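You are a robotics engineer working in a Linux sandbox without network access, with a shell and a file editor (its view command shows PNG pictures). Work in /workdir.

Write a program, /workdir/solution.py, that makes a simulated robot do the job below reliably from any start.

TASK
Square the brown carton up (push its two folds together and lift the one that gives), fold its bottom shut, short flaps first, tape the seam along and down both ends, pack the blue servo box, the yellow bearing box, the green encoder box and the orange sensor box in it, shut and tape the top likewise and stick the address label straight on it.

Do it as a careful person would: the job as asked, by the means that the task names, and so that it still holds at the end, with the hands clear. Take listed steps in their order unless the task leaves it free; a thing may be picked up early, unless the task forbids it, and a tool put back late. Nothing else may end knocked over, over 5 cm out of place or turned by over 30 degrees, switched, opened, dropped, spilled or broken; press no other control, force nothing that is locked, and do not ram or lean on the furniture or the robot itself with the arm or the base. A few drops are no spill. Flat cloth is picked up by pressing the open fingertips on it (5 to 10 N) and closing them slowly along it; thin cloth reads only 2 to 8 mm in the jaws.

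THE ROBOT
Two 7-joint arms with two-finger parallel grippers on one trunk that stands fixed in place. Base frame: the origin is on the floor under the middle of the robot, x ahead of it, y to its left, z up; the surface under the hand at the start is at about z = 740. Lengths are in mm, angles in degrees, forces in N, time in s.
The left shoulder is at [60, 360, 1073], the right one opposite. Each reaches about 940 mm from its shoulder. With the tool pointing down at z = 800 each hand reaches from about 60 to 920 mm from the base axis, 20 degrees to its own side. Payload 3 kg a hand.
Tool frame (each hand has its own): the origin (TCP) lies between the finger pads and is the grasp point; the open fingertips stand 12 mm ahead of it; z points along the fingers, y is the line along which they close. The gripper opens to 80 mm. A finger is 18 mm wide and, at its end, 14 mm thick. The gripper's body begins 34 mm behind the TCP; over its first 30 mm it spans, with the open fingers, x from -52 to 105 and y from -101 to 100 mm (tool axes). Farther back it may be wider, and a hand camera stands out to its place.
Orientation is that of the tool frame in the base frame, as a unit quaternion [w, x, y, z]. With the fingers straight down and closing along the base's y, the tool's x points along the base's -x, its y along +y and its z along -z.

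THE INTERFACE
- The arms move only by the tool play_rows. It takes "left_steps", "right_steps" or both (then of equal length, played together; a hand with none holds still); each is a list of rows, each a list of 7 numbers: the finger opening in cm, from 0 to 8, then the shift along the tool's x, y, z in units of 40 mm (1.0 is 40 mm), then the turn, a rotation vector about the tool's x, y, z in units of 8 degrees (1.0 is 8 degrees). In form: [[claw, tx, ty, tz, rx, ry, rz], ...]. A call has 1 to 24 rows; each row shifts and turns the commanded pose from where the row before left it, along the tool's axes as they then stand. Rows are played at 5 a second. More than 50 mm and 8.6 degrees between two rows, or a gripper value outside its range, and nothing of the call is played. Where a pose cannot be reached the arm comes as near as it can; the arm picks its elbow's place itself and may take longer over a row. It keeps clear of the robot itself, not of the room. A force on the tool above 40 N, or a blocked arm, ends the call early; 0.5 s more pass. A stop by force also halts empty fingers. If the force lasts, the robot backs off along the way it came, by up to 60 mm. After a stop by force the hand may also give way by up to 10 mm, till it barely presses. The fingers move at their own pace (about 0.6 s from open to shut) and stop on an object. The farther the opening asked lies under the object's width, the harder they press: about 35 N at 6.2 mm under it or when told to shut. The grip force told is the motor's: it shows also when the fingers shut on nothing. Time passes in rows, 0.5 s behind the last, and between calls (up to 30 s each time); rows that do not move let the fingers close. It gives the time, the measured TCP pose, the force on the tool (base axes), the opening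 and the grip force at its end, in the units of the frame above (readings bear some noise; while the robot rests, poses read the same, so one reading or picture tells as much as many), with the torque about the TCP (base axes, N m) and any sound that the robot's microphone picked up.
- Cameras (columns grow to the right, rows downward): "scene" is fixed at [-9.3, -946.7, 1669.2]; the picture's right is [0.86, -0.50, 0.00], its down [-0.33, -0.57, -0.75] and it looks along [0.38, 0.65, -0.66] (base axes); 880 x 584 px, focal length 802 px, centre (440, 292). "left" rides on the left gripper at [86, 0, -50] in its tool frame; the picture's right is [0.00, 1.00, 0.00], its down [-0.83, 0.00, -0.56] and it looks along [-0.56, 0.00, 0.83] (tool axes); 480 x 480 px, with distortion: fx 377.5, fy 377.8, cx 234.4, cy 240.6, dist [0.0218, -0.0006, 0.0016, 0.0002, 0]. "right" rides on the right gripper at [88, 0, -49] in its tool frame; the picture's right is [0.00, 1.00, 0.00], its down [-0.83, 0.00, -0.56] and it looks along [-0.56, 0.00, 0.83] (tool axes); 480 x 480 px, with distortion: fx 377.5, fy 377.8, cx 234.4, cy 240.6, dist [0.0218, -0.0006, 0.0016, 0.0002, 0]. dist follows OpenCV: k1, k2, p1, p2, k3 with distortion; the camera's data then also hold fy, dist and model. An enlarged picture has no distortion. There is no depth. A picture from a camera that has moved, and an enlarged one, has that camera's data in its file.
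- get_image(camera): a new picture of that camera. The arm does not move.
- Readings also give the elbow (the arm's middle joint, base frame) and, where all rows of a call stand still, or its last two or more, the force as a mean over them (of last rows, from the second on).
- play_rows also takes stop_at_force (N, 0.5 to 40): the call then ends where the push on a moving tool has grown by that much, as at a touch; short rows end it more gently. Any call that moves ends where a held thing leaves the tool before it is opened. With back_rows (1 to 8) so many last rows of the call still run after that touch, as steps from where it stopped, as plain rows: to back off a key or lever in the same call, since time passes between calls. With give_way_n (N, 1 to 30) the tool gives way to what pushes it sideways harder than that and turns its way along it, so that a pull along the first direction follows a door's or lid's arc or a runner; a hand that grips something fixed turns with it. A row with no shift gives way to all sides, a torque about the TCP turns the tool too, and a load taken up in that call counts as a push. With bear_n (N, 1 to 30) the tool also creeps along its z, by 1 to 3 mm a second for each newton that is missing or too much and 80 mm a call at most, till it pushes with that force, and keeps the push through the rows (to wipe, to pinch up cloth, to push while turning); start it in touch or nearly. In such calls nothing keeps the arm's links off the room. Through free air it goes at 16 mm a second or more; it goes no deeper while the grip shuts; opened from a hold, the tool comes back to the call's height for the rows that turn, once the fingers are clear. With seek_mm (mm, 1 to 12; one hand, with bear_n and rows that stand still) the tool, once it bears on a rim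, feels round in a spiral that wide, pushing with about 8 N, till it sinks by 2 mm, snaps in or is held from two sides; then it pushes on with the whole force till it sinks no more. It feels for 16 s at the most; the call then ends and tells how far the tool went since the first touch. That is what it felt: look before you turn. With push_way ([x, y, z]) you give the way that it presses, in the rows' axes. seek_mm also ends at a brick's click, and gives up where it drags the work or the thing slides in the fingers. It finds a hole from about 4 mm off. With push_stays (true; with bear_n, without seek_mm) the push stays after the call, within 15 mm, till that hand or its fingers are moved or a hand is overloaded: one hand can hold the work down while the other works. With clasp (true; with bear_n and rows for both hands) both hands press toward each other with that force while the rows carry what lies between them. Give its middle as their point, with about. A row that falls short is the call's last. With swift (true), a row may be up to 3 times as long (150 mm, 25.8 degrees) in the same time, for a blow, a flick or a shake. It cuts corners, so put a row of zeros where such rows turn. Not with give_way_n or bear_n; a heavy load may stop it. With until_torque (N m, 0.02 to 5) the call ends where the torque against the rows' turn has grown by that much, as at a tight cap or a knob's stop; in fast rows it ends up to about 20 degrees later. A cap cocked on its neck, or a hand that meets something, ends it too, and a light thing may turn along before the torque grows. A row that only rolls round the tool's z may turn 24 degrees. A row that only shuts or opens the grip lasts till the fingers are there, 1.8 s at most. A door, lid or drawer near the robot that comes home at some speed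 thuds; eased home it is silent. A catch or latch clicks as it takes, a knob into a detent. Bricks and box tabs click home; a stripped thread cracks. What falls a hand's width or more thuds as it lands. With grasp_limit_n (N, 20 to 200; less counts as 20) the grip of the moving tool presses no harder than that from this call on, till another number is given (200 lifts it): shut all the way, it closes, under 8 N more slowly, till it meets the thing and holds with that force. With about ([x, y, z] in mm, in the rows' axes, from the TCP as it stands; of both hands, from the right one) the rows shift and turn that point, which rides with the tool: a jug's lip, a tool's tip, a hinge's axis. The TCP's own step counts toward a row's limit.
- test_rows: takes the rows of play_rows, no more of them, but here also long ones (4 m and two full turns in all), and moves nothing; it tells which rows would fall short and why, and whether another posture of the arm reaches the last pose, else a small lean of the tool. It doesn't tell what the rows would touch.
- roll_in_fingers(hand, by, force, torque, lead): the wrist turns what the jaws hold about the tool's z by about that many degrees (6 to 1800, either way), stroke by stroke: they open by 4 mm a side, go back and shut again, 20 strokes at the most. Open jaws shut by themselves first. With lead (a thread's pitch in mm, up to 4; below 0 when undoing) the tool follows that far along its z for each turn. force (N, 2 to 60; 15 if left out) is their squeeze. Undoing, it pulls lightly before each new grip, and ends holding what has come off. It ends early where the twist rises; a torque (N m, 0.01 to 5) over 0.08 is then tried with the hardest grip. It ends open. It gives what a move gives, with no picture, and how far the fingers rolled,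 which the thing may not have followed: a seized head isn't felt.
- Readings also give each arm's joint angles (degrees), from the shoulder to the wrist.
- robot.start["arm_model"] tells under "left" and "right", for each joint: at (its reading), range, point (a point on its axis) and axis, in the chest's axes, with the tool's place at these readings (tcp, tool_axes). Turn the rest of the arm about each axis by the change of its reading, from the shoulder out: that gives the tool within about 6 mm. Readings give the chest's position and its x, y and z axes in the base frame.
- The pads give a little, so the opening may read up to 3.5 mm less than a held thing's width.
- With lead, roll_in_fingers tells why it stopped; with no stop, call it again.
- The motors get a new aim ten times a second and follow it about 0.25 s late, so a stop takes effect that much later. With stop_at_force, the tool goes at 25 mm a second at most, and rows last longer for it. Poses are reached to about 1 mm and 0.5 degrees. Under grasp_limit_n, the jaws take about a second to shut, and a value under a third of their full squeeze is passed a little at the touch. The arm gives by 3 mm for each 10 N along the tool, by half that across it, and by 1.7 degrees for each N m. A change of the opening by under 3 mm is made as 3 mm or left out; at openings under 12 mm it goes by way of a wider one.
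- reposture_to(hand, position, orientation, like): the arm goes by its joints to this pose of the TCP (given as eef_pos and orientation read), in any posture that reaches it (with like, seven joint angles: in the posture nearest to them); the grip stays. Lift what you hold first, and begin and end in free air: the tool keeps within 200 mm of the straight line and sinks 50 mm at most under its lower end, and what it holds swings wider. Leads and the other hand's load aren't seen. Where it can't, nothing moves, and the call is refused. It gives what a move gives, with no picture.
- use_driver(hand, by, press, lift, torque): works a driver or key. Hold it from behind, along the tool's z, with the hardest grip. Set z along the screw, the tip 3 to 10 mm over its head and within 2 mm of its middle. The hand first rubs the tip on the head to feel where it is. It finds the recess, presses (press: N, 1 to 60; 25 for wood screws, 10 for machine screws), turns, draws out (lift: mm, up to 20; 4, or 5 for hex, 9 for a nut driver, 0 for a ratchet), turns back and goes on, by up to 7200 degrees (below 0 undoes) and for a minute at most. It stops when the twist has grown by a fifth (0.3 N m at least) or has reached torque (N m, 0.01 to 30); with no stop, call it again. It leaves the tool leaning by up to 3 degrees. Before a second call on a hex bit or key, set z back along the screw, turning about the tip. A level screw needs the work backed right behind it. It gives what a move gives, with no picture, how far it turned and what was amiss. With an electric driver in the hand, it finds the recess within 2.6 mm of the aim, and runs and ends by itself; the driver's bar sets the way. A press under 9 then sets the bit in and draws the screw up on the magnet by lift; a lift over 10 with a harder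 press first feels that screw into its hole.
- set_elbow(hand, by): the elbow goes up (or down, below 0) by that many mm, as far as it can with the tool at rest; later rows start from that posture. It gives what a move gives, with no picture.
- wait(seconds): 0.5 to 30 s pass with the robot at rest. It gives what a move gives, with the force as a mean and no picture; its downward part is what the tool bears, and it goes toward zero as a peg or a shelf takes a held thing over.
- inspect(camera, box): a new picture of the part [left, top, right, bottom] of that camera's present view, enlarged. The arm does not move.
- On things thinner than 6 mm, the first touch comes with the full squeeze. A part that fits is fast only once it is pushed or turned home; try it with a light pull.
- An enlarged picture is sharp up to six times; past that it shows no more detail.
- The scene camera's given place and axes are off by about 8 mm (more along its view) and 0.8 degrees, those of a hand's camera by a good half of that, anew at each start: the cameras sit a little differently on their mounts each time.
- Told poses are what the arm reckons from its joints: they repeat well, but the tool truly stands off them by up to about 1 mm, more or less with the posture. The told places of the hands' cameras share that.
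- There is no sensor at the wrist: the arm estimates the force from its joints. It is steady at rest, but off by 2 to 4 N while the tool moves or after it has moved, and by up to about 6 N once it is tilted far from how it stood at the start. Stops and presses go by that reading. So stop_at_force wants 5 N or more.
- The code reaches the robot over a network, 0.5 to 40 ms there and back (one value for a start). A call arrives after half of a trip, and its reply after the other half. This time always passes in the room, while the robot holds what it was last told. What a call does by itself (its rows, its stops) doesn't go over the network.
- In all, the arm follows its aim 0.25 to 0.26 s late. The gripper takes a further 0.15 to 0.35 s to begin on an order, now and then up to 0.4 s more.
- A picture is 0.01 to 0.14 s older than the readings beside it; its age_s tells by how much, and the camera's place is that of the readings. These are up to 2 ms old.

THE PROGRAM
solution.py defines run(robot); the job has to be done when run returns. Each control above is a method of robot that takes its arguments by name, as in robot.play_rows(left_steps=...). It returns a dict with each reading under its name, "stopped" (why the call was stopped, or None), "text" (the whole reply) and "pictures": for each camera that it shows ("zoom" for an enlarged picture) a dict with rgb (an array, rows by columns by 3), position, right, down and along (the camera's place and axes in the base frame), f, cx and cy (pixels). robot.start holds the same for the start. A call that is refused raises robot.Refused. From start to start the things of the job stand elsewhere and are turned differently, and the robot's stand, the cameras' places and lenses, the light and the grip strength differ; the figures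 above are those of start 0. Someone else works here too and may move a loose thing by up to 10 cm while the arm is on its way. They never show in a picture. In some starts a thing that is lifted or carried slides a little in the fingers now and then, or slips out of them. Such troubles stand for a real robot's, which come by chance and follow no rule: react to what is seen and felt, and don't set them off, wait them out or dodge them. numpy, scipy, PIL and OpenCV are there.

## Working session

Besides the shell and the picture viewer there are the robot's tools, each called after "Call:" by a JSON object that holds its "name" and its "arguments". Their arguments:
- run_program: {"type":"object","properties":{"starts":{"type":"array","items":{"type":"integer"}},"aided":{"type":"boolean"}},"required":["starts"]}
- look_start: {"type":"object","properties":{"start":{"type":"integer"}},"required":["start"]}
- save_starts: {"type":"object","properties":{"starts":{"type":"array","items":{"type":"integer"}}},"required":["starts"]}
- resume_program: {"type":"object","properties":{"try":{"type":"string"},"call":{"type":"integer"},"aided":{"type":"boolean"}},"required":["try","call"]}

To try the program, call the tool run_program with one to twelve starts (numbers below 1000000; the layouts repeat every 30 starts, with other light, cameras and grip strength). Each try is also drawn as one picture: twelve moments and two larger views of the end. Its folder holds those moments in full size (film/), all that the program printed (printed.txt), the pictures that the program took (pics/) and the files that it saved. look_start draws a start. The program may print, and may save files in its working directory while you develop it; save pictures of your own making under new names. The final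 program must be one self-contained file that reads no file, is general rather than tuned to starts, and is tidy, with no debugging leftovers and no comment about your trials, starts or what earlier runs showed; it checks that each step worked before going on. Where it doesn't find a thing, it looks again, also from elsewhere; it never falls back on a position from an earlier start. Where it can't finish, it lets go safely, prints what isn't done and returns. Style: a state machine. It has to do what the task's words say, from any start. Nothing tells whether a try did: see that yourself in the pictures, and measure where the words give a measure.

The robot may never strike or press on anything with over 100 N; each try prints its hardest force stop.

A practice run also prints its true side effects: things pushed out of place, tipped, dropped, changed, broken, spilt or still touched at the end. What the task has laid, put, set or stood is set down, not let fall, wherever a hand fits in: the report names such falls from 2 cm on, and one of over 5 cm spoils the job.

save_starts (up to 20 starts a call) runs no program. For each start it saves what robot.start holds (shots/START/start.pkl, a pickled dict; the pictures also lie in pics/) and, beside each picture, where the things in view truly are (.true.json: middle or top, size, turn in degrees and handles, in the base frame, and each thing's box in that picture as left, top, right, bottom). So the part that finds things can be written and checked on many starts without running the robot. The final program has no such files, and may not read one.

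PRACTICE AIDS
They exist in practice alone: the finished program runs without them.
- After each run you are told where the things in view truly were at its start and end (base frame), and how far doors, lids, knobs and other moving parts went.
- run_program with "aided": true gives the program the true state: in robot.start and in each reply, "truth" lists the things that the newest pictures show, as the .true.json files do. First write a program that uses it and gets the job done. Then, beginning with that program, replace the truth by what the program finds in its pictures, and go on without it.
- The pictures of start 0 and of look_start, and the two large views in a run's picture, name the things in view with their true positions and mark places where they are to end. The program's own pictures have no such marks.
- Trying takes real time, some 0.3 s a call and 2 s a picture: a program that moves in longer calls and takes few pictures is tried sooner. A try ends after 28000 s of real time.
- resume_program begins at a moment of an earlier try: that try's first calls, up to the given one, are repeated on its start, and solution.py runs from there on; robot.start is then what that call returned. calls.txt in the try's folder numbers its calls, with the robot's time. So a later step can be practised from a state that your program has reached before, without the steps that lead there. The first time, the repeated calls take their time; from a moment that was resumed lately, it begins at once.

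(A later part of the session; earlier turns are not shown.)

```bash
cd /workdir && ls -la . src old && wc -l src/* && cat mk.sh && cat src/devhead.py && cat src/devtail.py && cat rs.py
```

```text
.:
total 9572
drwxr-xr-x 10 agent agent    4096 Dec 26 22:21 .
drwxr-xr-x 22 root  root     4096 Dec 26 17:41 ..
drwxr-xr-x  2 agent agent    4096 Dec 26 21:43 __pycache__
-rw-r--r--  1 agent agent    2340 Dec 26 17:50 base0.py
drwxr-xr-x  2 agent agent    4096 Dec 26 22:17 cal
-rw-r--r--  1 agent agent    2113 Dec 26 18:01 cam.py
-rw-r--r--  1 agent agent    1454 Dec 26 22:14 cs.py
-rw-r--r--  1 agent agent    1162 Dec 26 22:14 cs2.py
-rw-r--r--  1 agent agent    5398 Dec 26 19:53 dev.py
-rw-r--r--  1 agent agent    3718 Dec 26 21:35 dry.py
-rw-r--r--  1 agent agent     136 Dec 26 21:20 dry_extra.py
-rw-r--r--  1 agent agent    4814 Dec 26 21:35 dryrun.py
-rw-r--r--  1 agent agent     710 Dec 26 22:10 ec.py
-rw-r--r--  1 agent agent    1349 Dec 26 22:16 es.py
-rw-r--r--  1 agent agent     924 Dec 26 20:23 exp.py
-rw-r--r--  1 agent agent 1472016 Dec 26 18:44 f.png
-rw-r--r--  1 agent agent     541 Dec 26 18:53 k1.py
-rw-r--r--  1 agent agent     521 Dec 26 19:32 k2.py
-rw-r--r--  1 agent agent     718 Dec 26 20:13 k3.py
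-rw-r--r--  1 agent agent    2165 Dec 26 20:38 k4.py
-rw-r--r--  1 agent agent     953 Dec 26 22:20 k5.py
-rw-r--r--  1 agent agent     322 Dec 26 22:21 k6.py
-rw-r--r--  1 agent agent    2903 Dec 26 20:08 kin.py
-rwxr-xr-x  1 agent agent     166 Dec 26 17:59 last.sh
-rwxr-xr-x  1 agent agent     229 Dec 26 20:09 lc.sh
-rwxr-xr-x  1 agent agent     219 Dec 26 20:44 lg.sh
-rw-r--r--  1 agent agent     501 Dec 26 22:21 lim.py
-rwxr-xr-x  1 agent agent    1064 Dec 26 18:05 lm.sh
-rwxr-xr-x  1 agent agent     150 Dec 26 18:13 ls.sh
-rw-r--r--  1 agent agent  863007 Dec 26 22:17 m.png
-rw-r--r--  1 agent agent 2018800 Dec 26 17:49 m0.png
-rw-r--r--  1 agent agent 1038246 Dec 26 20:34 m1.png
-rw-r--r--  1 agent agent 2352036 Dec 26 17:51 m2.png
-rw-r--r--  1 agent agent 1736275 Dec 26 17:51 m3.png
-rwxr-xr-x  1 agent agent     429 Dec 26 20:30 mk.sh
-rw-r--r--  1 agent agent     794 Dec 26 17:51 mont.py
-rw-r--r--  1 agent agent    4023 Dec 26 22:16 off.py
drwxr-xr-x  2 agent agent    4096 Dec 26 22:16 old
drwxr-xr-x  2 agent agent    4096 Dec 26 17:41 pics
-rw-r--r--  1 agent agent     637 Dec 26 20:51 rs.py
drwxr-xr-x 68 agent agent    4096 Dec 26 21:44 runs
drwxr-xr-x 32 agent agent    4096 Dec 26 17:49 shots
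-rw-r--r--  1 agent agent   45453 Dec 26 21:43 solution.py
drwxr-xr-x  2 agent agent    4096 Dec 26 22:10 src
-rw-r--r--  1 agent agent   14382 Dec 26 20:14 st.py
drwxr-xr-x  3 agent agent    4096 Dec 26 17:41 start0
-rw-r--r--  1 agent agent     447 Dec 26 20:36 t1.py
-rw-r--r--  1 agent agent    1338 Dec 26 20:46 t2.py
-rw-r--r--  1 agent agent     239 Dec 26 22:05 t3.py
-rw-r--r--  1 agent agent     566 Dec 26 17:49 tab.py
-rw-r--r--  1 agent agent   43104 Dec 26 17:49 tab.txt
-rw-r--r--  1 agent agent     536 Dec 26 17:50 tab2.py
-rw-r--r--  1 agent agent     992 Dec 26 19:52 tab3.py

old:
total 80
drwxr-xr-x  2 agent agent  4096 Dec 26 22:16 .
drwxr-xr-x 10 agent agent  4096 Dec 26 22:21 ..
-rw-r--r--  1 agent agent  5398 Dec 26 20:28 dev.py
-rw-r--r--  1 agent agent   924 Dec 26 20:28 exp.py
-rw-r--r--  1 agent agent 24873 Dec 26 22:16 job_2300.py
-rw-r--r--  1 agent agent 13782 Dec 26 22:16 sight_2300.py
-rw-r--r--  1 agent agent 14382 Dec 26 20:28 st.py

src:
total 92
drwxr-xr-x  2 agent agent  4096 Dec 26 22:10 .
drwxr-xr-x 10 agent agent  4096 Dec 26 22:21 ..
-rw-r--r--  1 agent agent  9067 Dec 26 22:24 core.py
-rw-r--r--  1 agent agent  2526 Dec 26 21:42 devhead.py
-rw-r--r--  1 agent agent  4802 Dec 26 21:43 devtail.py
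-rw-r--r--  1 agent agent  1008 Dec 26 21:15 exp.py
-rw-r--r--  1 agent agent 32549 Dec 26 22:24 job.py
-rw-r--r--  1 agent agent 21957 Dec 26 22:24 sight.py
  235 src/core.py
   50 src/devhead.py
   74 src/devtail.py
   15 src/exp.py
  614 src/job.py
  440 src/sight.py
 1428 total
#!/bin/bash
# mk.sh exp : core+sight+job+dev overlay+experiment ; mk.sh dev : full job with logging ; mk.sh final
cd /workdir/src; touch sight.py job.py devtail.py
case "$1" in
 final) cat core.py sight.py job.py > ../solution.py;;
 dev) cat core.py sight.py job.py devhead.py devtail.py > ../solution.py;;
 *) cat core.py sight.py job.py devhead.py devtail.py exp.py > ../solution.py;;
esac
python3 -m py_compile ../solution.py
# ======== DEV overlay (logging, dumps) ========
import builtins, pickle, time, traceback
np.set_printoptions(precision=1,suppress=True,linewidth=200)
def log(*a):
    with open('log.txt','a') as f: builtins.print(*a,file=f)
DEV=dict(n=0,tag='',truth={},calls=0,verbose=True)
def note_truth(r):
    if r.get('truth'):
        DEV['truth']={t['name'].replace('brown carton ',''):t for t in r['truth']}
def flapstate():
    t=DEV['truth']
    return ' '.join(''.join(w[0] for w in n.split())+'=%g'%t[n]['now'] for n in sorted(t) if 'now' in t[n] and abs(t[n]['now'])>.5)
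_play,_settle,_grip=Arms.play,Arms.settle,Arms.grip
def _line(s,hs,what):
    note_truth(s.reply)
    for k in s.reply:
        if 'joints allow' not in k and not k.startswith(('left_','right_','chest','hardest')) and k not in('clock','stopped','text','pictures','truth','stops so far'): log('  ??',k,str(s.reply[k])[:200])
    if s.reply['stopped']: log('  stopped:',s.reply['stopped'][:200])
    fr=traceback.extract_stack()[:-2]
    who=[f for f in fr if f.name not in('go','both','shift','play','<lambda>')][-1]
    for h in hs:
        p,R=s.pose(h)
        log('%.1f'%s.reply['clock'],'%s:%d'%(who.name,who.lineno),what+h[0],np.round(s.aim[h][0]).astype(int),'e',p-s.aim[h][0],'F',s.force(h),'op',s.opening(h),*(['gf',s.reply[h+'_gripper_force']] if what=='G' else []),'q',np.round(s.reply[h+'_joint angles']).astype(int).tolist())
def play(s,paths,*a,**k):
    try: return _play(s,paths,*a,**k)
    finally: _line(s,paths,'')
def settle(s,h,*a,**k):
    try: return _settle(s,h,*a,**k)
    finally: _line(s,[h],'S')
def grip(s,h,*a,**k):
    try: return _grip(s,h,*a,**k)
    finally: _line(s,[h],'G')
def picture(s,hand):
    r=s.robot.get_image(camera=hand); pic=r['pictures'][hand]; note_truth(r)
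    DEV['n']+=1
    meta={k:v for k,v in pic.items() if k!='rgb'}
    with open('v%03d.pkl'%DEV['n'],'wb') as f:
        pickle.dump(dict(meta=meta,png=cv2.imencode('.png',pic['rgb'])[1].tobytes(),hand=hand,tag=DEV['tag'],truth=r.get('truth'),pose=s.pose(hand),opening=s.opening(hand),other=s.pose([h for h in HANDS if h!=hand][0])),f)
    return pic
Arms.play,Arms.settle,Arms.grip,Arms.picture=play,settle,grip,picture

class Counting:
    def __init__(s,robot): s.robot=robot; s.start=robot.start; s.Refused=robot.Refused
    def __getattr__(s,name):
        f=getattr(s.robot,name)
        def call(**k):
            r=f(**k); DEV['calls']+=1
            if 'left_eef_pos' in r: DEV['moved']=DEV['calls']
            return r
        return call
USE_TRUTH=dict(carton=1,gun=1,box=1,label=1)
_view=Job.view
def view(s,hand):
    v=_view(s,hand); v.T=dict(DEV['truth']); v.n=DEV['n']; return v
Job.view=view
def enter(s,state):
    DEV['tag']='calib' if state=='calibrate' else state+'/'+s.end; DEV['k']=DEV.get('k',0)+1
    log('== #%d'%DEV['k'],state,s.end,'t=%.0f'%s.arms.reply['clock'],'heard:',s.arms.heard[-80:]); s.arms.heard=''
    with open('state%03d.pkl'%DEV['k'],'wb') as f: pickle.dump(dict(job={k:(v.__dict__ if hasattr(v,'stance') else v) for k,v in s.__dict__.items() if k!='arms'},state=state,aim=s.arms.aim,jaws=s.arms.jaws,call=DEV.get('moved',0),n=DEV['n'],k=DEV['k']),f)
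    if state+'/'+s.end==globals().get('STOP_AT'): raise StopHere
class StopHere(Exception): pass
def run(robot):
    job=Job(Counting(robot))
    if 'RESUME' in globals():
        import base64
        d=pickle.loads(base64.b64decode(RESUME)); job.__dict__.update(d['job']); job.carton=Carton(**job.carton); job.fresh=False
        job.arms.aim,job.arms.jaws=d['aim'],d['jaws']; DEV.update(calls=d['call'],moved=d['call'],n=d['n'],k=d['k']-1); job.state=globals().get('FORCE_STATE',d['state'])
    try: globals().get('experiment',Job.run)(job)
    except StopHere: pass
Job.enter=enter
def rolled(s,lid,toward):
    a=s.arms; p,R=a.pose('right'); ro=p+R@GUN_GRIP[1].T@(ROLLER-GUN_GRIP[0])-lid; F=a.force('right')
    log('   roller %.1f %.1f'%(ro@toward,ro[2]),'F s %.1f z %.1f'%(F@toward,F[2]),'T %.2f'%(a.torque('right')@np.cross(Z,toward)),'op',a.opening('right'),'FL',a.force('left'),flapstate())
Job.rolled=rolled
def merged(views):
    T={}
    for v in views: T.update(v.T)
    return T
def true_carton(T,guess):
    P=lambda n: vec(*T[n]['pivot'])
    parts={n:t for n,t in T.items() if 'pivot' in t}
    k=T.get('brown carton')
    for end,stance in (('bottom','bottom up'),('top','upright')):
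        fl={n.split()[0]:t for n,t in parts.items() if end+' flap' in n}
        zc=Carton(stance,0,0,0).centre[2]
        if len(fl)>=2 and all(abs(t['pivot'][2]-zc-49)<9 for t in fl.values()):
            pv={n:at_height(t['pivot'],0) for n,t in fl.items()}
            if 'front' in fl and 'back' in fl: c=(pv['front']+pv['back'])/2; h=heading_of(pv['front']-pv['back'])+90
            if 'left' in fl and 'right' in fl: c=(pv['left']+pv['right'])/2; h=heading_of(pv['left']-pv['right'])
            h=wrap(h-45,180)+45; ang=[90.]*4
            for n,t in fl.items():
                d=pv[n]-c; ang[int(np.argmax([d@way(h),-d@way(h),d@way(h+90),-d@way(h+90)]))]=t['now']
            return Carton(stance,c[0],c[1],h,90,tuple(ang))
    if 'right wall' in parts and abs(T['right wall']['axis'][2])<.2:
        w=-vec(*T['right wall']['axis']); u=np.cross(w,Z); sh=T['right wall']['now']
        if abs(P('right wall')[2]-743)<6 and abs(wrap(heading_of(u)+90))<50:
            if sh<10 and 'back wall' in T: u=unit(at_height(P('back wall')-P('right wall'),0))
            c=P('right wall')+unit(u)*(80*cosd(sh)-110); return Carton('lying',c[0],c[1],heading_of(u),sh)
    if k and abs(k['centre'][2]-854)<6:
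        for n in('front bottom flap','back bottom flap'):
            pass
        w=[n for n in parts if n.endswith('wall')]; a=vec(*T[w[0]]['axis']); h=wrap(heading_of(a),180); kc=vec(*k['centre']); n=way(h+90)
        c=kc+n*82*np.sign((vec(*T[w[0]]['centre'])-kc)@n); return Carton('on end',c[0],c[1],h)
    log('  no truth',{n:(t.get('pivot'),t.get('now')) for n,t in parts.items()},k)
def fmt(c): return c and '%s %.1f %.1f h%.1f s%.1f %s'%(c.stance,c.x,c.y,c.heading,c.shear,np.round(c.flaps).astype(int).tolist())
_find_carton=globals().get('find_carton')
def find_carton(views,guesses):
    T=merged(views); t=true_carton(T,guesses[0]) if T else None
    with open('c%03d.pkl'%views[-1].n,'wb') as f: pickle.dump(dict(views=[v.n for v in views],guesses=[g.__dict__ for g in guesses],truth=t and t.__dict__),f)
    seen=_find_carton(views,guesses) if _find_carton else None
    log('  CARTON v%d'%views[-1].n,'guess',fmt(guesses[0]),'| true',fmt(t),'| seen',fmt(seen))
    return t if USE_TRUTH['carton'] else seen
def find_gun(view):
    g=view.T['red tape gun']; log('  GUN',g['centre'],g['yaw'],g['handles']); return vec(*g['centre'])-93.5*way(g['yaw'])-17.5*way(g['yaw']+90),g['yaw']
def find_box(views,name):
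    t=[v for n,v in merged(views).items() if n.startswith(name)][0]; log('  BOX',name,t['centre'],t['yaw'],t['tilt']); return Box(vec(*t['centre']),t['yaw'],BOX_SIZES[name])
def find_label(view):
    t=view.T['address label']; log('  LABEL',t['centre'],t['yaw']); return vec(*t['centre']),t['yaw']+90

_recover=Job.recover
def recover(s):
    if s.fresh is not None and DEV['tag'].split('/')[0] in ABORT_IN: s.view('left'); s.view('right'); raise StopHere
    _recover(s)
ABORT_IN=('tape','pack','label'); Job.recover=recover
# rs.py run k [STOP_AT] [FORCE_STATE]: build a dev solution that resumes at state #k of a run
import sys,glob,pickle,base64,os,subprocess
d=glob.glob('/workdir/runs/'+sys.argv[1]+'*')[0]; raw=open(d+'/state%03d.pkl'%int(sys.argv[2]),'rb').read(); st=pickle.loads(raw)
subprocess.run(['/workdir/mk.sh',os.environ.get('MK','dev')])
with open('/workdir/solution.py','a') as f:
    f.write('\nRESUME=%r\n'%base64.b64encode(raw).decode())
    if len(sys.argv)>3 and sys.argv[3]: f.write('STOP_AT=%r\n'%sys.argv[3])
    if len(sys.argv)>4: f.write('FORCE_STATE=%r\n'%sys.argv[4])
print('try',os.path.basename(d),'call',st['call'],st['state'])
```

```bash
cd /workdir && cat src/core.py
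```

```text
"""Squares up a carton, tapes its bottom, packs four boxes, tapes its top and labels it.

Lengths are in mm and angles in degrees, in the robot's base frame. A pose is a pair of a
position and a rotation matrix; a waypoint is a pose, with an opening of the jaws or without.
"""
import itertools
import math
from collections import Counter
from dataclasses import dataclass, replace

import cv2
import numpy as np
from scipy.ndimage import maximum_filter
from scipy.optimize import least_squares
from scipy.spatial.transform import Rotation

HANDS = ("left", "right")
SIGN = {"left": 1, "right": -1}
X, Y, Z = np.eye(3)
TABLE = 740.0


class Trouble(Exception):
    """A step did not go as it should."""


# ---------------------------------------------------------------- geometry

def vec(*parts):
    return np.array(parts, float)


def unit(v):
    return np.asarray(v, float) / np.linalg.norm(v)


def sind(angle):
    return math.sin(math.radians(angle))


def cosd(angle):
    return math.cos(math.radians(angle))


def way(heading):
    """The level unit vector of a heading."""
    return vec(cosd(heading), sind(heading), 0)


def heading_of(v):
    return math.degrees(math.atan2(v[1], v[0]))


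def wrap(angle, period=360):
    return (angle + period / 2) % period - period / 2


def at_height(p, z):
    return vec(p[0], p[1], z)


def rot(axis, angle):
    return Rotation.from_rotvec(unit(axis) * math.radians(angle)).as_matrix()


def turn_between(a, b):
    """The rotation vector from orientation a to b, in the axes of a."""
    return np.degrees(Rotation.from_matrix(a.T @ b).as_rotvec())


def frame(z, x):
    """The orientation with this z axis whose x axis lies nearest to x."""
    z = unit(z)
    x = unit(x - z * (x @ z))
    return np.column_stack([x, np.cross(z, x), z])


def down(yaw):
    """Fingers straight down, the camera looking out toward this heading."""
    return frame(-Z, -way(yaw))


def tilted(side, tilt):
    """Fingers down, the camera on this side, the fingers swung toward that side by tilt."""
    return frame(side * sind(tilt) - Z * cosd(tilt), side)


def placed(point, orientation, tool_point):
    """The pose that brings a point of the tool onto a point of the room."""
    return point - orientation @ tool_point, orientation


TIP = vec(0, 0, 12)
TIP_CAMERA_EDGE = vec(9, 0, 12)
TIP_FAR_EDGE = vec(-9, 0, 12)
CAMERA_SEAT = vec(87, 0, -50)
CAMERA_AXES = np.column_stack([[0, 1, 0], unit([-0.83, 0, -0.56]), unit([-0.56, 0, 0.83])])


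def hand_outline(opening):
    """Points on the fingers and on the underside of the hand, in the tool's axes."""
    half = min(opening, 80) / 2
    fingers = [(x, s * (half + out), z) for x in (-9, 9) for s in (-1, 1) for out, z in ((0, 12), (14, 12), (20, -15))]
    body = [(x, y, -34) for x in (-20, 20) for y in range(-100, 101, 20)]
    block = [(-52, y, z) for y in (-25, 0, 25) for z in (-46, -70, -95)]
    return np.array(fingers + body + block, float)


def looking(eye, target, yaw=None):
    """The pose whose camera is at eye and sees the target clear of the fingers."""
    along = unit(target - eye)
    ahead = along * vec(1, 1, 0) if yaw is None else way(yaw)
    lower = unit(ahead - along * (ahead @ along))
    camera = np.column_stack([np.cross(lower, along), lower, along]) @ rot(X, -9)
    return placed(eye, camera @ CAMERA_AXES.T, CAMERA_SEAT)


# ---------------------------------------------------------------- arms

class Arms:
    """Moves the hands by poses, and raises Trouble where a move doesn't come off."""

    def __init__(self, robot):
        self.robot = robot
        self.reply = robot.start
        self.model, self.chest = robot.start["arm_model"], vec(*robot.start["chest position"])
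        self.aim = {hand: self.pose(hand) for hand in HANDS}
        self.jaws = {hand: min(80, self.opening(hand)) for hand in HANDS}

    def pose(self, hand):
        w, x, y, z = self.reply[hand + "_orientation"]
        return vec(*self.reply[hand + "_eef_pos"]), Rotation.from_quat([x, y, z, w]).as_matrix()

    def force(self, hand):
        return vec(*self.reply[hand + "_wrist_force"])

    def opening(self, hand):
        return float(self.reply[hand + "_opening"])

    def rows(self, paths, step, turn):
        """Cuts the hands' waypoints into rows that keep pace with each other."""
        rows = {hand: [] for hand in paths}
        for waypoints in zip(*paths.values()):
            legs = {}
            for hand, (p, r, *jaws) in zip(paths, waypoints):
                p0, r0 = self.aim[hand]
                legs[hand] = (p - p0, turn_between(r0, r), r0)
                self.aim[hand] = (p, r)
                self.jaws[hand] = min(80, jaws[0]) if jaws else self.jaws[hand]
            count = math.ceil(max(max(np.linalg.norm(shift) / step, np.linalg.norm(swing) / turn, 0.1)
                                  for shift, swing, _ in legs.values()) - 1e-6)
            for hand, (shift, swing, r) in legs.items():
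                each = Rotation.from_rotvec(np.radians(swing) / count).as_matrix()
                for _ in range(count):
                    rows[hand].append([self.jaws[hand] / 10, *(r.T @ shift / count / 40), *(swing / count / 8)])
                    r = r @ each
        return rows

    def play(self, paths, step=45, turn=8, rest=0, **options):
        """Moves the hands through their waypoints. Tells whether stop_at_force met something."""
        rows = self.rows(paths, step, turn)
        for hand in paths:
            rows[hand] += [[self.jaws[hand] / 10, 0, 0, 0, 0, 0, 0]] * rest
        for first in range(0, len(rows[hand]), 24):
            steps = {h + "_steps": np.array(rows[h][first:first + 24], float).tolist() for h in paths}
            self.reply = self.robot.play_rows(**steps, **options)
            short = [f"{key}: {text}" for key, text in self.reply.items() if "out of reach" in key]
            stopped = self.reply["stopped"]
            if stopped or short:
                for h in paths:
                    self.aim[h] = self.pose(h)
                if short:
                    raise Trouble(short[0])
                if "stop_at_force" in options and "force" in stopped:
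                    return True
                raise Trouble(stopped)
        return False

    def go(self, hand, *waypoints, **options):
        return self.play({hand: waypoints}, **options)

    def both(self, waypoint_of, stations, **options):
        """Moves both hands through waypoint_of(hand, *station) for each station."""
        return self.play({h: [waypoint_of(h, *s) for s in stations] for h in HANDS}, **options)

    def shift(self, hand, by, **options):
        p, r = self.aim[hand]
        return self.go(hand, (p + by, r), **options)

    def trim(self):
        """Counts on from where the hands really stand. For free air, before a move that has to be exact."""
        for hand in HANDS:
            self.aim[hand] = (self.pose(hand)[0], self.aim[hand][1])

    def grip(self, hand, opening, limit=200):
        self.jaws[hand] = min(80, opening)
        row = [self.jaws[hand] / 10, 0, 0, 0, 0, 0, 0]
        self.reply = self.robot.play_rows(**{hand + "_steps": [row]}, grasp_limit_n=limit)
        return self.opening(hand)

    def wait(self, seconds):
        self.reply = self.robot.wait(seconds=seconds)

    def posture(self, hand, pose, like=None):
        """The joint angles for a pose that lie nearest to like; without it, those with the elbow up."""
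        arm = self.model[hand]
        low, high = np.array(arm["range"], float).T
        if like is None:
            bearing = heading_of(pose[0] - 200 * pose[1][:, 2] - self.chest - arm["point"][1])
            twist = SIGN[hand] * (heading_of(-pose[1][:, 0]) - bearing)
            like = [-SIGN[hand] * bearing, 0, 0, 135, 0, 60, wrap(twist + 45) - 45]

        def misses(angles):
            p, r = vec(*arm["tcp"]), np.array(arm["tool_axes"]).T
            for point, axis, turn in list(zip(arm["point"], arm["axis"], angles - arm["at"]))[::-1]:
                p, r = point + rot(axis, turn) @ (p - point), rot(axis, turn) @ r
            return np.r_[self.chest + p - pose[0], 5 * turn_between(r, pose[1]), 0.1 * (angles - like)]

        return least_squares(misses, np.clip(like, low + 6, high - 6), bounds=(low + 5, high - 5), x_scale=20).x

    def settle(self, hand, pose, like=None):
        """Goes by the joints to a pose in free air."""
        x, y, z, w = Rotation.from_matrix(pose[1]).as_quat().tolist()
        try:
            self.reply = self.robot.reposture_to(hand=hand, position=pose[0].tolist(), orientation=[w, x, y, z],
                                                 like=self.posture(hand, pose, like).tolist())
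        except self.robot.Refused as refusal:
            raise Trouble(str(refusal)) from None
        self.aim[hand] = self.pose(hand) if self.reply["stopped"] else pose[:2]
        if self.reply["stopped"]:
            raise Trouble(self.reply["stopped"])

    def picture(self, hand):
        return self.robot.get_image(camera=hand)["pictures"][hand]
```

```bash
cd /workdir && cat src/sight.py
```

```text
# ---------------------------------------------------------------- cameras

COLOURS = {"red": (1, 10, 0.5), "orange": (20, 5, 0.68), "yellow": (42, 7, 0.68),    # hue, its spread, least saturation
           "green": (125, 25, 0.35), "blue": (219, 14, 0.5)}


class View:
    """A hand camera's picture, with the camera's place and colours put right."""

    def __init__(self, picture, mount=np.zeros(6), gains=np.ones(3)):
        self.picture, self.gains = picture, gains
        self.rgb = np.asarray(picture["rgb"], np.uint8)
        self.focal = vec(picture["f"], picture.get("fy", picture["f"]))
        self.middle = vec(picture["cx"], picture["cy"])
        self.dist = vec(*picture.get("dist", [0] * 5))
        self.place(mount)

    def place(self, mount):
        told = np.column_stack([self.picture[axis] for axis in ("right", "down", "along")])
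        self.axes = told @ Rotation.from_rotvec(np.radians(mount[3:])).as_matrix()
        self.eye = vec(*self.picture["position"]) + told @ mount[:3]

    def project(self, points):
        q = (points - self.eye) @ self.axes
        xy = np.clip(q[..., :2] / np.maximum(q[..., 2:], 1), -2, 2)
        k1, k2, p1, p2, _ = self.dist
        r2 = (xy * xy).sum(-1, keepdims=True)
        skew = 2 * (xy @ vec(p2, p1))[..., None]
        return (xy * (1 + r2 * (k1 + r2 * k2) + skew) + r2 * vec(p2, p1)) * self.focal + self.middle

    def bearings(self, pixels):
        """Unit rays through pixels, in the camera's axes."""
        matrix = np.array([[self.focal[0], 0, self.middle[0]], [0, self.focal[1], self.middle[1]], [0, 0, 1]])
        xy = cv2.undistortPoints(np.array(pixels, float).reshape(-1, 1, 2), matrix, self.dist).reshape(-1, 2)
        rays = np.column_stack([xy, np.ones(len(xy))])
        return rays / np.linalg.norm(rays, axis=1, keepdims=True)

    def on_level(self, pixels, z):
        rays = self.bearings(pixels) @ self.axes.T
        return self.eye + rays * (z - self.eye[2]) / np.minimum(rays[:, 2:], -1e-3)

    def clear(self, pixels):
        """Which pixels lie in the picture and off the open fingers."""
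        u, v = pixels[..., 0], pixels[..., 1]
        return (u > 4) & (u < 475) & (v > 4) & (v < 475) & ((v < 335) | (abs(u - 237) < 105))

    def mask(self, colour):
        smooth = cv2.GaussianBlur((self.rgb * self.gains).astype(np.float32), (0, 0), 1)
        hue, saturation, value = cv2.split(cv2.cvtColor(smooth, cv2.COLOR_RGB2HSV))
        if colour == "white":
            return (saturation < 0.22) & (value > 1.1 * np.median(value))
        middle, spread, least = COLOURS[colour]
        return (abs(wrap(hue - middle)) < spread) & (saturation > least) & (value > 40)

    def patches(self, colour):
        """The middle pixels of the largest patches of a colour."""
        mask = cv2.morphologyEx(self.mask(colour).astype(np.uint8), cv2.MORPH_CLOSE, np.ones((7, 7)))
        contours = sorted(cv2.findContours(mask, cv2.RETR_EXTERNAL, cv2.CHAIN_APPROX_SIMPLE)[0], key=cv2.contourArea)
        return [cv2.minAreaRect(c)[0] for c in contours[::-1][:6] if cv2.contourArea(c) > 120]


def colour_gains(views):
    """The gains that give the wood of the table its own colour in these views."""
    pixels = np.concatenate([view.rgb[::4, ::4].reshape(-1, 3) for view in views]) + 1.0
    tints = pixels / pixels[:, 1:2]
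    wood = (tints[:, 0] > 1.02) & (abs(tints[:, 2] - 0.66) < 0.26) & (pixels[:, 1] > 50)
    return vec(1.24, 1, 0.66) / np.median(tints[wood], axis=0)


def mount_errors(views):
    """How each camera sits off its told place, from features that several views share.

    views: pairs of a hand and a View. Gives a shift and a turn in the camera's axes for each hand.
    """
    sift = cv2.SIFT_create(contrastThreshold=0.02, enable_precise_upscale=True)
    features = []
    for _, view in views:
        keys, marks = sift.detectAndCompute(cv2.cvtColor(view.rgb, cv2.COLOR_RGB2GRAY), None)
        pixels = np.array([key.pt for key in keys])
        keep = view.clear(pixels)
        features.append((view.bearings(pixels[keep]), marks[keep]))
    pairs = []
    for i in range(len(views)):
        for j in range(i):
            found = cv2.BFMatcher().knnMatch(features[i][1], features[j][1], k=2)
            good = [a for a, b in found if a.distance < 0.75 * b.distance]
            pairs.append((i, j, features[i][0][[m.queryIdx for m in good]], features[j][0][[m.trainIdx for m in good]]))

    def misses(mounts):
        for hand, view in views:
            view.place(mounts.reshape(2, 6)[HANDS.index(hand)])
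        out = []
        for i, j, rays_i, rays_j in pairs:
            a, b = views[i][1], views[j][1]
            base = unit(b.eye - a.eye)
            normal_a, normal_b = np.cross(base, rays_i @ a.axes.T), np.cross(base, rays_j @ b.axes.T)
            size = np.sqrt((normal_a ** 2).sum(1) + (normal_b ** 2).sum(1))
            out.append((normal_a * (rays_j @ b.axes.T)).sum(1) / size * a.focal[0])
        return np.concatenate(out)

    spread = np.tile([3, 3, 3, 0.3, 0.3, 0.3], 2)
    mounts = np.zeros(12)
    for scale in (8, 3, 1, 0.6, 0.6):
        weight = 1 / (1 + (misses(mounts) / scale) ** 2)
        mounts = least_squares(lambda m: np.r_[misses(m) * weight / max(scale, 2), m / spread], mounts).x
    agreeing = int((abs(misses(mounts)) < 1).sum())
    return dict(zip(HANDS, mounts.reshape(2, 6))), agreeing


# ---------------------------------------------------------------- the things

SHORT_HINGE, LONG_HINGE, LID = 47.5, 51.0, 53.0    # heights over the middle of the walls
END, SIDE = 112.0, 82.0                            # from the middle to the short and the long walls
SURE, LIKELY = 0.5, 0.36                           # shares of a shape's edges that show in the pictures
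BOX_SIZES = {"green": (62, 42, 34), "blue": (70, 45, 40), "orange": (48, 48, 36), "yellow": (52, 52, 28)}
GUN_HUB, ROLLER, GUN_NOSE = vec(124.5, 25.5, 24.5), vec(229.5, -34, 0), vec(240.5, -34, -26)
FEEDER_TOP = TABLE + 75.5


@dataclass
class Carton:
    """The carton as seen. stance is "lying" (flat too), "bottom up", "on end" or "upright".

    Lying, heading runs from its left fold to its right one and shear is its walls' angle.
    Standing, heading runs along the seam and flaps are the angles of the upper flaps, 0 when
    straight and 90 when shut: the short ones ahead and behind, the long ones left and right.
    """
    stance: str
    x: float
    y: float
    heading: float
    shear: float = 90.0
    flaps: tuple = (0.0, 0.0, 0.0, 0.0)

    @property
    def centre(self):
        height = {"lying": 3 + 80 * sind(self.shear), "bottom up": 131, "on end": 114, "upright": 52.5}
        return vec(self.x, self.y, TABLE + height[self.stance])

    def point(self, ahead, left, up):
        return self.centre + way(self.heading) * ahead + way(self.heading + 90) * left + Z * up

    def near(self, station, distance, angle):
        x, y, heading = station
        return math.hypot(self.x - x, self.y - y) < distance and abs(wrap(self.heading - heading)) < angle

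    def holds(self, thing):
        """Whether a thing lies between the walls."""
        return all(abs((thing.centre - self.centre) @ rot(Z, self.heading)) < (END - 10, SIDE - 10, SHORT_HINGE))

    def moved(self, x, y, turn):
        return replace(self, x=self.x + x, y=self.y + y, heading=self.heading + turn)

    def with_flap(self, which, angle):
        return replace(self, flaps=(*self.flaps[:which], angle, *self.flaps[which + 1:]))

    def shape(self):
        """The outer faces of the walls and flaps, and their edges."""
        ahead, left = way(self.heading), way(self.heading + 90)
        length, width, tube, lower = {
            "lying": (ahead, ahead * cosd(self.shear) + Z * sind(self.shear), left, 0),
            "on end": (Z, left, ahead, 90),
            "bottom up": (ahead, left, Z, 0),
            "upright": (ahead, left, Z, 90)}[self.stance]
        panels, edges = [], []
        for i, upper in enumerate(self.flaps):
            along, half, toward, hinge = (width, 80, length, SHORT_HINGE) if i < 2 else (length, 110, width, LONG_HINGE)
            toward = toward * (1, -1)[i % 2]
            out = unit(toward - along * (toward @ along))
            middle = self.centre + toward * (190 - half) + out * 2
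            span = along * (half + 3.5 * sind(self.shear))
            corner = middle + out * 1.5 - span - tube * hinge
            panels.append((corner, 2 * span, 2 * hinge * tube))
            if i >= 2:
                edges += [(p, p + 2 * hinge * tube) for p in (corner, corner + 2 * span)]
            for end, angle in ((tube, upper), (-tube, lower)):
                flap = (end * cosd(angle) - out * sind(angle)) * 80.5
                root = middle + end * hinge + (out * cosd(angle) + end * sind(angle)) * 1.5
                a, b = root - along * (half - 1), root + along * (half - 1)
                panels.append((a, b - a, flap))
                edges += [(a, a + flap), (b, b + flap)]
                edges += [(a, b)] * int(abs(angle) > 25) + [(a + flap, b + flap)] * int(i < 2 or angle < 90)
        return panels, edges


@dataclass
class Solid:
    """A rigid thing: a block of this size, with further edges (marks) given in its own axes."""
    centre: np.ndarray
    axes: np.ndarray
    size: np.ndarray
    marks: list

    @property
    def heading(self):
        return heading_of(self.axes[:, 0])

    @property
    def top(self):
        return self.centre[2] + abs(self.axes[2]) @ self.size / 2

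    def moved(self, x, y, turn):
        return replace(self, centre=self.centre + vec(x, y, 0), axes=rot(Z, turn) @ self.axes)

    def shape(self):
        sides = (self.axes * self.size).T
        corner = self.centre - sides.sum(0) / 2
        panels, edges = [], [self.centre + mark @ self.axes.T for mark in self.marks]
        for a, b, c in (np.roll(sides, i, axis=0) for i in range(3)):
            panels += [(corner, a, b), (corner + c, a, b)]
            edges += [(p, p + c) for p in (corner, corner + a, corner + b, corner + a + b)]
        return panels, edges

    def distance(self, points):
        """How far points are from the block; below 0 inside it."""
        beyond = abs((points - self.centre) @ self.axes) - self.size / 2
        return np.linalg.norm(np.maximum(beyond, 0), axis=-1) + np.minimum(beyond.max(-1), 0)


def loop(points):
    points = np.array(points, float)
    return list(np.stack([points, np.roll(points, 1, axis=0)], axis=1))


def circle(x, y, z, radius):
    return loop([vec(x, y, z) + way(angle) * radius for angle in range(0, 360, 20)])


def rectangle(x, y, z):
    return loop([(x, y, z), (x, -y, z), (-x, -y, z), (-x, y, z)])


def box_model(name):
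    size = vec(*BOX_SIZES[name])
    return Solid(np.zeros(3), np.eye(3), size, rectangle(*size * vec(0.405, 0.325, 0.5)))


def gun_model():
    """The handle, with the rings of the roll and the roller. x runs toward the roller, z is up as it lies."""
    rings = circle(*GUN_HUB, 37) + circle(*GUN_HUB, 54.5) + circle(*ROLLER[:2], 25, 12.5)
    return Solid(np.zeros(3), np.eye(3), vec(128, 21, 26), rings + rectangle(60, 6.5, 14))


# ---------------------------------------------------------------- fitting outlines

class Outlines:
    """For each pixel of a view and each of 12 directions, how far off the nearest edge of that direction is."""

    def __init__(self, view):
        self.view = view
        light = cv2.GaussianBlur(np.log(view.rgb.astype(np.float32) + 30), (0, 0), 0.9)
        tint = light - light.mean(2, keepdims=True)
        layers = np.dstack([light.mean(2), 1.5 * cv2.GaussianBlur(tint, (0, 0), 0.8)])
        dx, dy = (cv2.Sobel(layers, cv2.CV_32F, *order) / 8 for order in ((1, 0), (0, 1)))
        across = np.arctan2(2 * (dx * dy).sum(2), (dx * dx - dy * dy).sum(2)) / 2
        strength = np.sqrt((dx * dx + dy * dy).sum(2))
        slopes = [np.clip(strength * f(across) * 20000, -2e4, 2e4).astype(np.int16) for f in (np.cos, np.sin)]
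        edges = cv2.Canny(*slopes, 300, 560, L2gradient=True) > 0
        self.distance = np.array([cv2.distanceTransform(
            (~edges | (abs(wrap(np.degrees(across) + 90 - 15 * k, 180)) > 17)).astype(np.uint8), cv2.DIST_L2, 5)
            for k in range(12)])

    def gaps(self, points, tangents):
        """How many pixels off the picture shows edges like those at these points, and which points are in sight."""
        pixels = self.view.project(points)
        run = self.view.project(points + tangents) - pixels
        k = np.rint(np.degrees(np.arctan2(run[..., 1], run[..., 0])) / 15).astype(int) % 12
        u, v = np.moveaxis(np.clip(pixels, 0, 478), -1, 0)
        i, j = v.astype(int), u.astype(int)
        upper, lower = (self.distance[k, row, j] * (j + 1 - u) + self.distance[k, row, j + 1] * (u - j) for row in (i, i + 1))
        return upper * (i + 1 - v) + lower * (v - i), self.view.clear(pixels)

    def support(self, points, tangents, blur):
        """From 0 to 1, how well the picture shows edges at these points. Points out of sight get 0.3."""
        gaps, in_sight = self.gaps(points, tangents)
        return np.where(in_sight, 1 / (1 + (gaps / blur) ** 2), 0.3)


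def seen_edges(shape, eye, spacing):
    """Points on those edges of a shape that none of its panels hides from the eye, and their directions.

    shape: the panels, each as a corner and two sides, and the edges, each as its two ends.
    """
    panels, edges = (np.array(part) for part in shape)
    points, tangents = [], []
    for a, b in edges:
        count = max(1, round(np.linalg.norm(b - a) / spacing))
        points.append(a + (b - a) * (np.arange(count)[:, None] + 0.5) / count)
        tangents.append(np.tile(unit(b - a), (count, 1)))
    points, tangents = np.concatenate(points), np.concatenate(tangents)
    into = np.linalg.inv(np.stack([panels[:, 1], panels[:, 2], np.cross(panels[:, 1], panels[:, 2])], axis=2))
    start = np.einsum("pij,npj->npi", into, points[:, None] - panels[:, 0])
    rays = (eye - points) / np.linalg.norm(eye - points, axis=1, keepdims=True)
    rays = np.einsum("pij,nj->npi", into, rays)
    reach = -start[..., 2] / (rays[..., 2] + 1e-15)
    hit = start[..., :2] + rays[..., :2] * reach[..., None]
    hidden = ((reach > 1) & (abs(hit - 0.5) < 0.5).all(2)).any(1)
    return points[~hidden], tangents[~hidden]


def evidence(outlines, shape):
    """How much speaks for a shape, in mm of edge, and the share of its edges in sight that show."""
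    gaps = [each.gaps(*seen_edges(shape, each.view.eye, 4)) for each in outlines]
    support = np.concatenate([1 / (1 + (gap[in_sight] / 1.5) ** 2) for gap, in_sight in gaps])
    return 4 * (support - 0.3).sum(), support.sum() / max(len(support), 30)


def best_moves(outlines, shape, middle, step, reach, swing, count=1):
    """Tries a shape at a grid of level shifts and of turns about its middle. Gives the best, as (x, y, turn)."""
    size = np.linalg.norm(np.array(shape[1]) - middle, axis=2).max()
    shifts = np.arange(-(reach // step), reach // step + 1) * step
    turns = np.linspace(-swing, swing, 2 * math.ceil(math.radians(swing) * size * 0.6 / step) + 1)
    grid = np.stack(np.meshgrid(shifts, shifts, [0], indexing="ij"), axis=-1)
    score = np.zeros((len(turns), len(shifts), len(shifts)))
    for each in outlines:
        points, tangents = seen_edges(shape, each.view.eye, min(4 + 2.5 * step, size / 5))
        blur = max(1.5, 0.7 * step * each.view.focal[0] / np.linalg.norm(middle - each.view.eye))
        for i, turn in enumerate(turns):
            r = rot(Z, turn)
            score[i] += each.support(middle + (points - middle) @ r.T + grid, tangents @ r.T, blur).sum(-1)
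    peaks = np.argwhere(score == maximum_filter(score, 3))
    peaks = sorted(peaks, key=lambda at: -score[tuple(at)])[:count]
    return [(shifts[j], shifts[k], turns[i]) for i, j, k in peaks]


def fitted(outlines, thing, steps):
    """The thing, moved by ever finer steps till its edges lie best on those of the pictures."""
    for step in steps:
        swing = math.degrees(4 * step / np.linalg.norm(np.array(thing.shape()[1]) - thing.centre, axis=2).max())
        thing = thing.moved(*best_moves(outlines, thing.shape(), thing.centre, step, 3 * step, swing)[0])
    return thing


def find_carton(views, guesses):
    """The carton that explains the pictures best. The first guess is tried where it stands; failing that,
    all are searched for."""
    outlines = [Outlines(view) for view in views]

    def worth(carton):
        return evidence(outlines, carton.shape())[0]

    def refined(carton):
        expected = carton.flaps
        for steps in ((3, 1.5), (1, 0.4)):
            carton = fitted(outlines, carton, steps)
            if carton.stance == "lying" and carton.shear > 3:
                carton = max((replace(carton, shear=max(2, carton.shear + d)) for d in range(-8, 9)), key=worth)
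            elif carton.stance in ("bottom up", "upright"):
                for i in (2, 3, 0, 1):
                    angles = range(-70, 91, 2) if steps[0] > 1 else np.arange(-3, 4) + min(carton.flaps[i], 87)
                    carton = max((carton.with_flap(i, angle) for angle in angles if i < 2 or not 62 < angle < 90),
                                 key=lambda c: worth(c) - min(abs(c.flaps[i] - expected[i]), 25))
        return carton

    found = [refined(guesses[0])]
    if evidence(outlines, found[0].shape())[1] < SURE:
        rough = [fitted(outlines, guess.moved(*move), (3, 1.5)) for guess in guesses
                 for move in best_moves(outlines, guess.shape(), guess.centre, 8, 128, 36, count=3)]
        found += map(refined, sorted(rough, key=worth)[-3:])
    best = max(found, key=worth)
    return best if evidence(outlines, best.shape())[1] > LIKELY else None


def snugged(outlines, solid):
    """The solid, shifted and turned in all directions till its edges lie best on those of the pictures."""
    def changed(by):
        return replace(solid, centre=solid.centre + by[:3], axes=Rotation.from_rotvec(by[3:] / 40).as_matrix() @ solid.axes)

    def misses(by):
        now = changed(by - 50)
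        gaps = [each.gaps(now.centre + points @ now.axes.T, tangents @ now.axes.T)[0]
                for each, (points, tangents) in zip(outlines, edges)]
        return np.concatenate(gaps + [0.1 * (by - 50)])

    for scale in (3, 1.5, 0.8):
        edges = []
        for each in outlines:
            points, tangents = seen_edges(solid.shape(), each.view.eye, 4)
            keep = each.view.clear(each.view.project(points))
            edges.append(((points[keep] - solid.centre) @ solid.axes, tangents[keep] @ solid.axes))
        fit = least_squares(misses, np.full(6, 50.0), loss="cauchy", f_scale=scale, diff_step=0.006, max_nfev=25)
        solid = changed(fit.x - 50)
    return solid


def best_solid(outlines, seeds, swing, free=False):
    """Searches round each seed. Gives the best fit if enough of it shows; free lets it rise and tip too."""
    found = [fitted(outlines, seed.moved(*move), (1.2, 0.4)) for seed in seeds
             for move in best_moves(outlines, seed.shape(), seed.centre, 3, 15, swing, count=2)]
    found = [snugged(outlines, solid) for solid in found] if free else found
    best = max(found, key=lambda solid: evidence(outlines, solid.shape())[0], default=None)
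    return best if best and evidence(outlines, best.shape())[1] > SURE else None


def find_gun(view):
    """The gun as it lies on the table, from its red handle and hub."""
    seeds, level = [], TABLE + 29
    patches = view.patches("red")[:3]
    for hub, handle in itertools.permutations(patches, 2):
        hub, handle = view.on_level([hub], level + GUN_HUB[2])[0], view.on_level([handle], level + 14)[0]
        if abs(np.linalg.norm(hub - handle) - np.linalg.norm(GUN_HUB)) < 35:
            axes = rot(Z, heading_of(hub - handle) - heading_of(GUN_HUB))
            seeds.append(replace(gun_model(), centre=hub - axes @ GUN_HUB, axes=axes))
    return best_solid([Outlines(view)], seeds, 8)


def find_label(view, level):
    """The address label, lying flat at this height."""
    seeds = [Solid(view.on_level([middle], level)[0], np.eye(3), vec(75, 50, 0.1), []) for middle in view.patches("white")]
    label = best_solid([Outlines(view)], seeds, 90)
    return label and replace(label, axes=rot(Z, wrap(label.heading, 180)))


def find_box(outlines, name):
    """A box that two of the views show, on whichever face it lies."""
    rays = [(each.view.eye, each.view.axes @ bearing) for each in outlines
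            for middle in each.view.patches(name)[:2] for bearing in each.view.bearings([middle])]
    tops = []
    for (a, u), (b, v) in itertools.combinations(rays, 2):
        (s, t), *_ = np.linalg.lstsq(np.column_stack([u, -v]), b - a, rcond=None)
        top = (a + u * s + b + v * t) / 2
        if np.linalg.norm(a + u * s - top) < 8 and abs(top[2] - TABLE - 60) < 55:
            tops.append(top)
    if not tops:
        return None
    top = min(tops, key=lambda p: sum(min(np.linalg.norm(p - q), 30) for q in tops))
    seeds = []
    for axes in (np.eye(3), rot(X, 90), rot(Y, 90)):
        box = replace(box_model(name), axes=axes)
        seeds += [replace(box, centre=at_height(top, max(top[2] + more - box.top, TABLE + box.top))) for more in (0, 8)]
    return best_solid(outlines, seeds, 90, free=True)


def taped_places(view, carton, places):
    """Which places of the seam, each given as (ahead, up), are redder in the view than the card beside them."""
    points = np.array([[carton.point(ahead, left, up) for left in (-44, -38, -12, -4, 4, 12, 38, 44)] for ahead, up in places])
    light = np.log(cv2.GaussianBlur(view.rgb.astype(np.float32), (0, 0), 1.2) + 8)
    redness = cv2.remap(light[..., 0] - light[..., 1], view.project(points).astype(np.float32), None, cv2.INTER_LINEAR)
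    return redness[:, 2:6].mean(1) - redness[:, [0, 1, 6, 7]].mean(1) > 0.07
```

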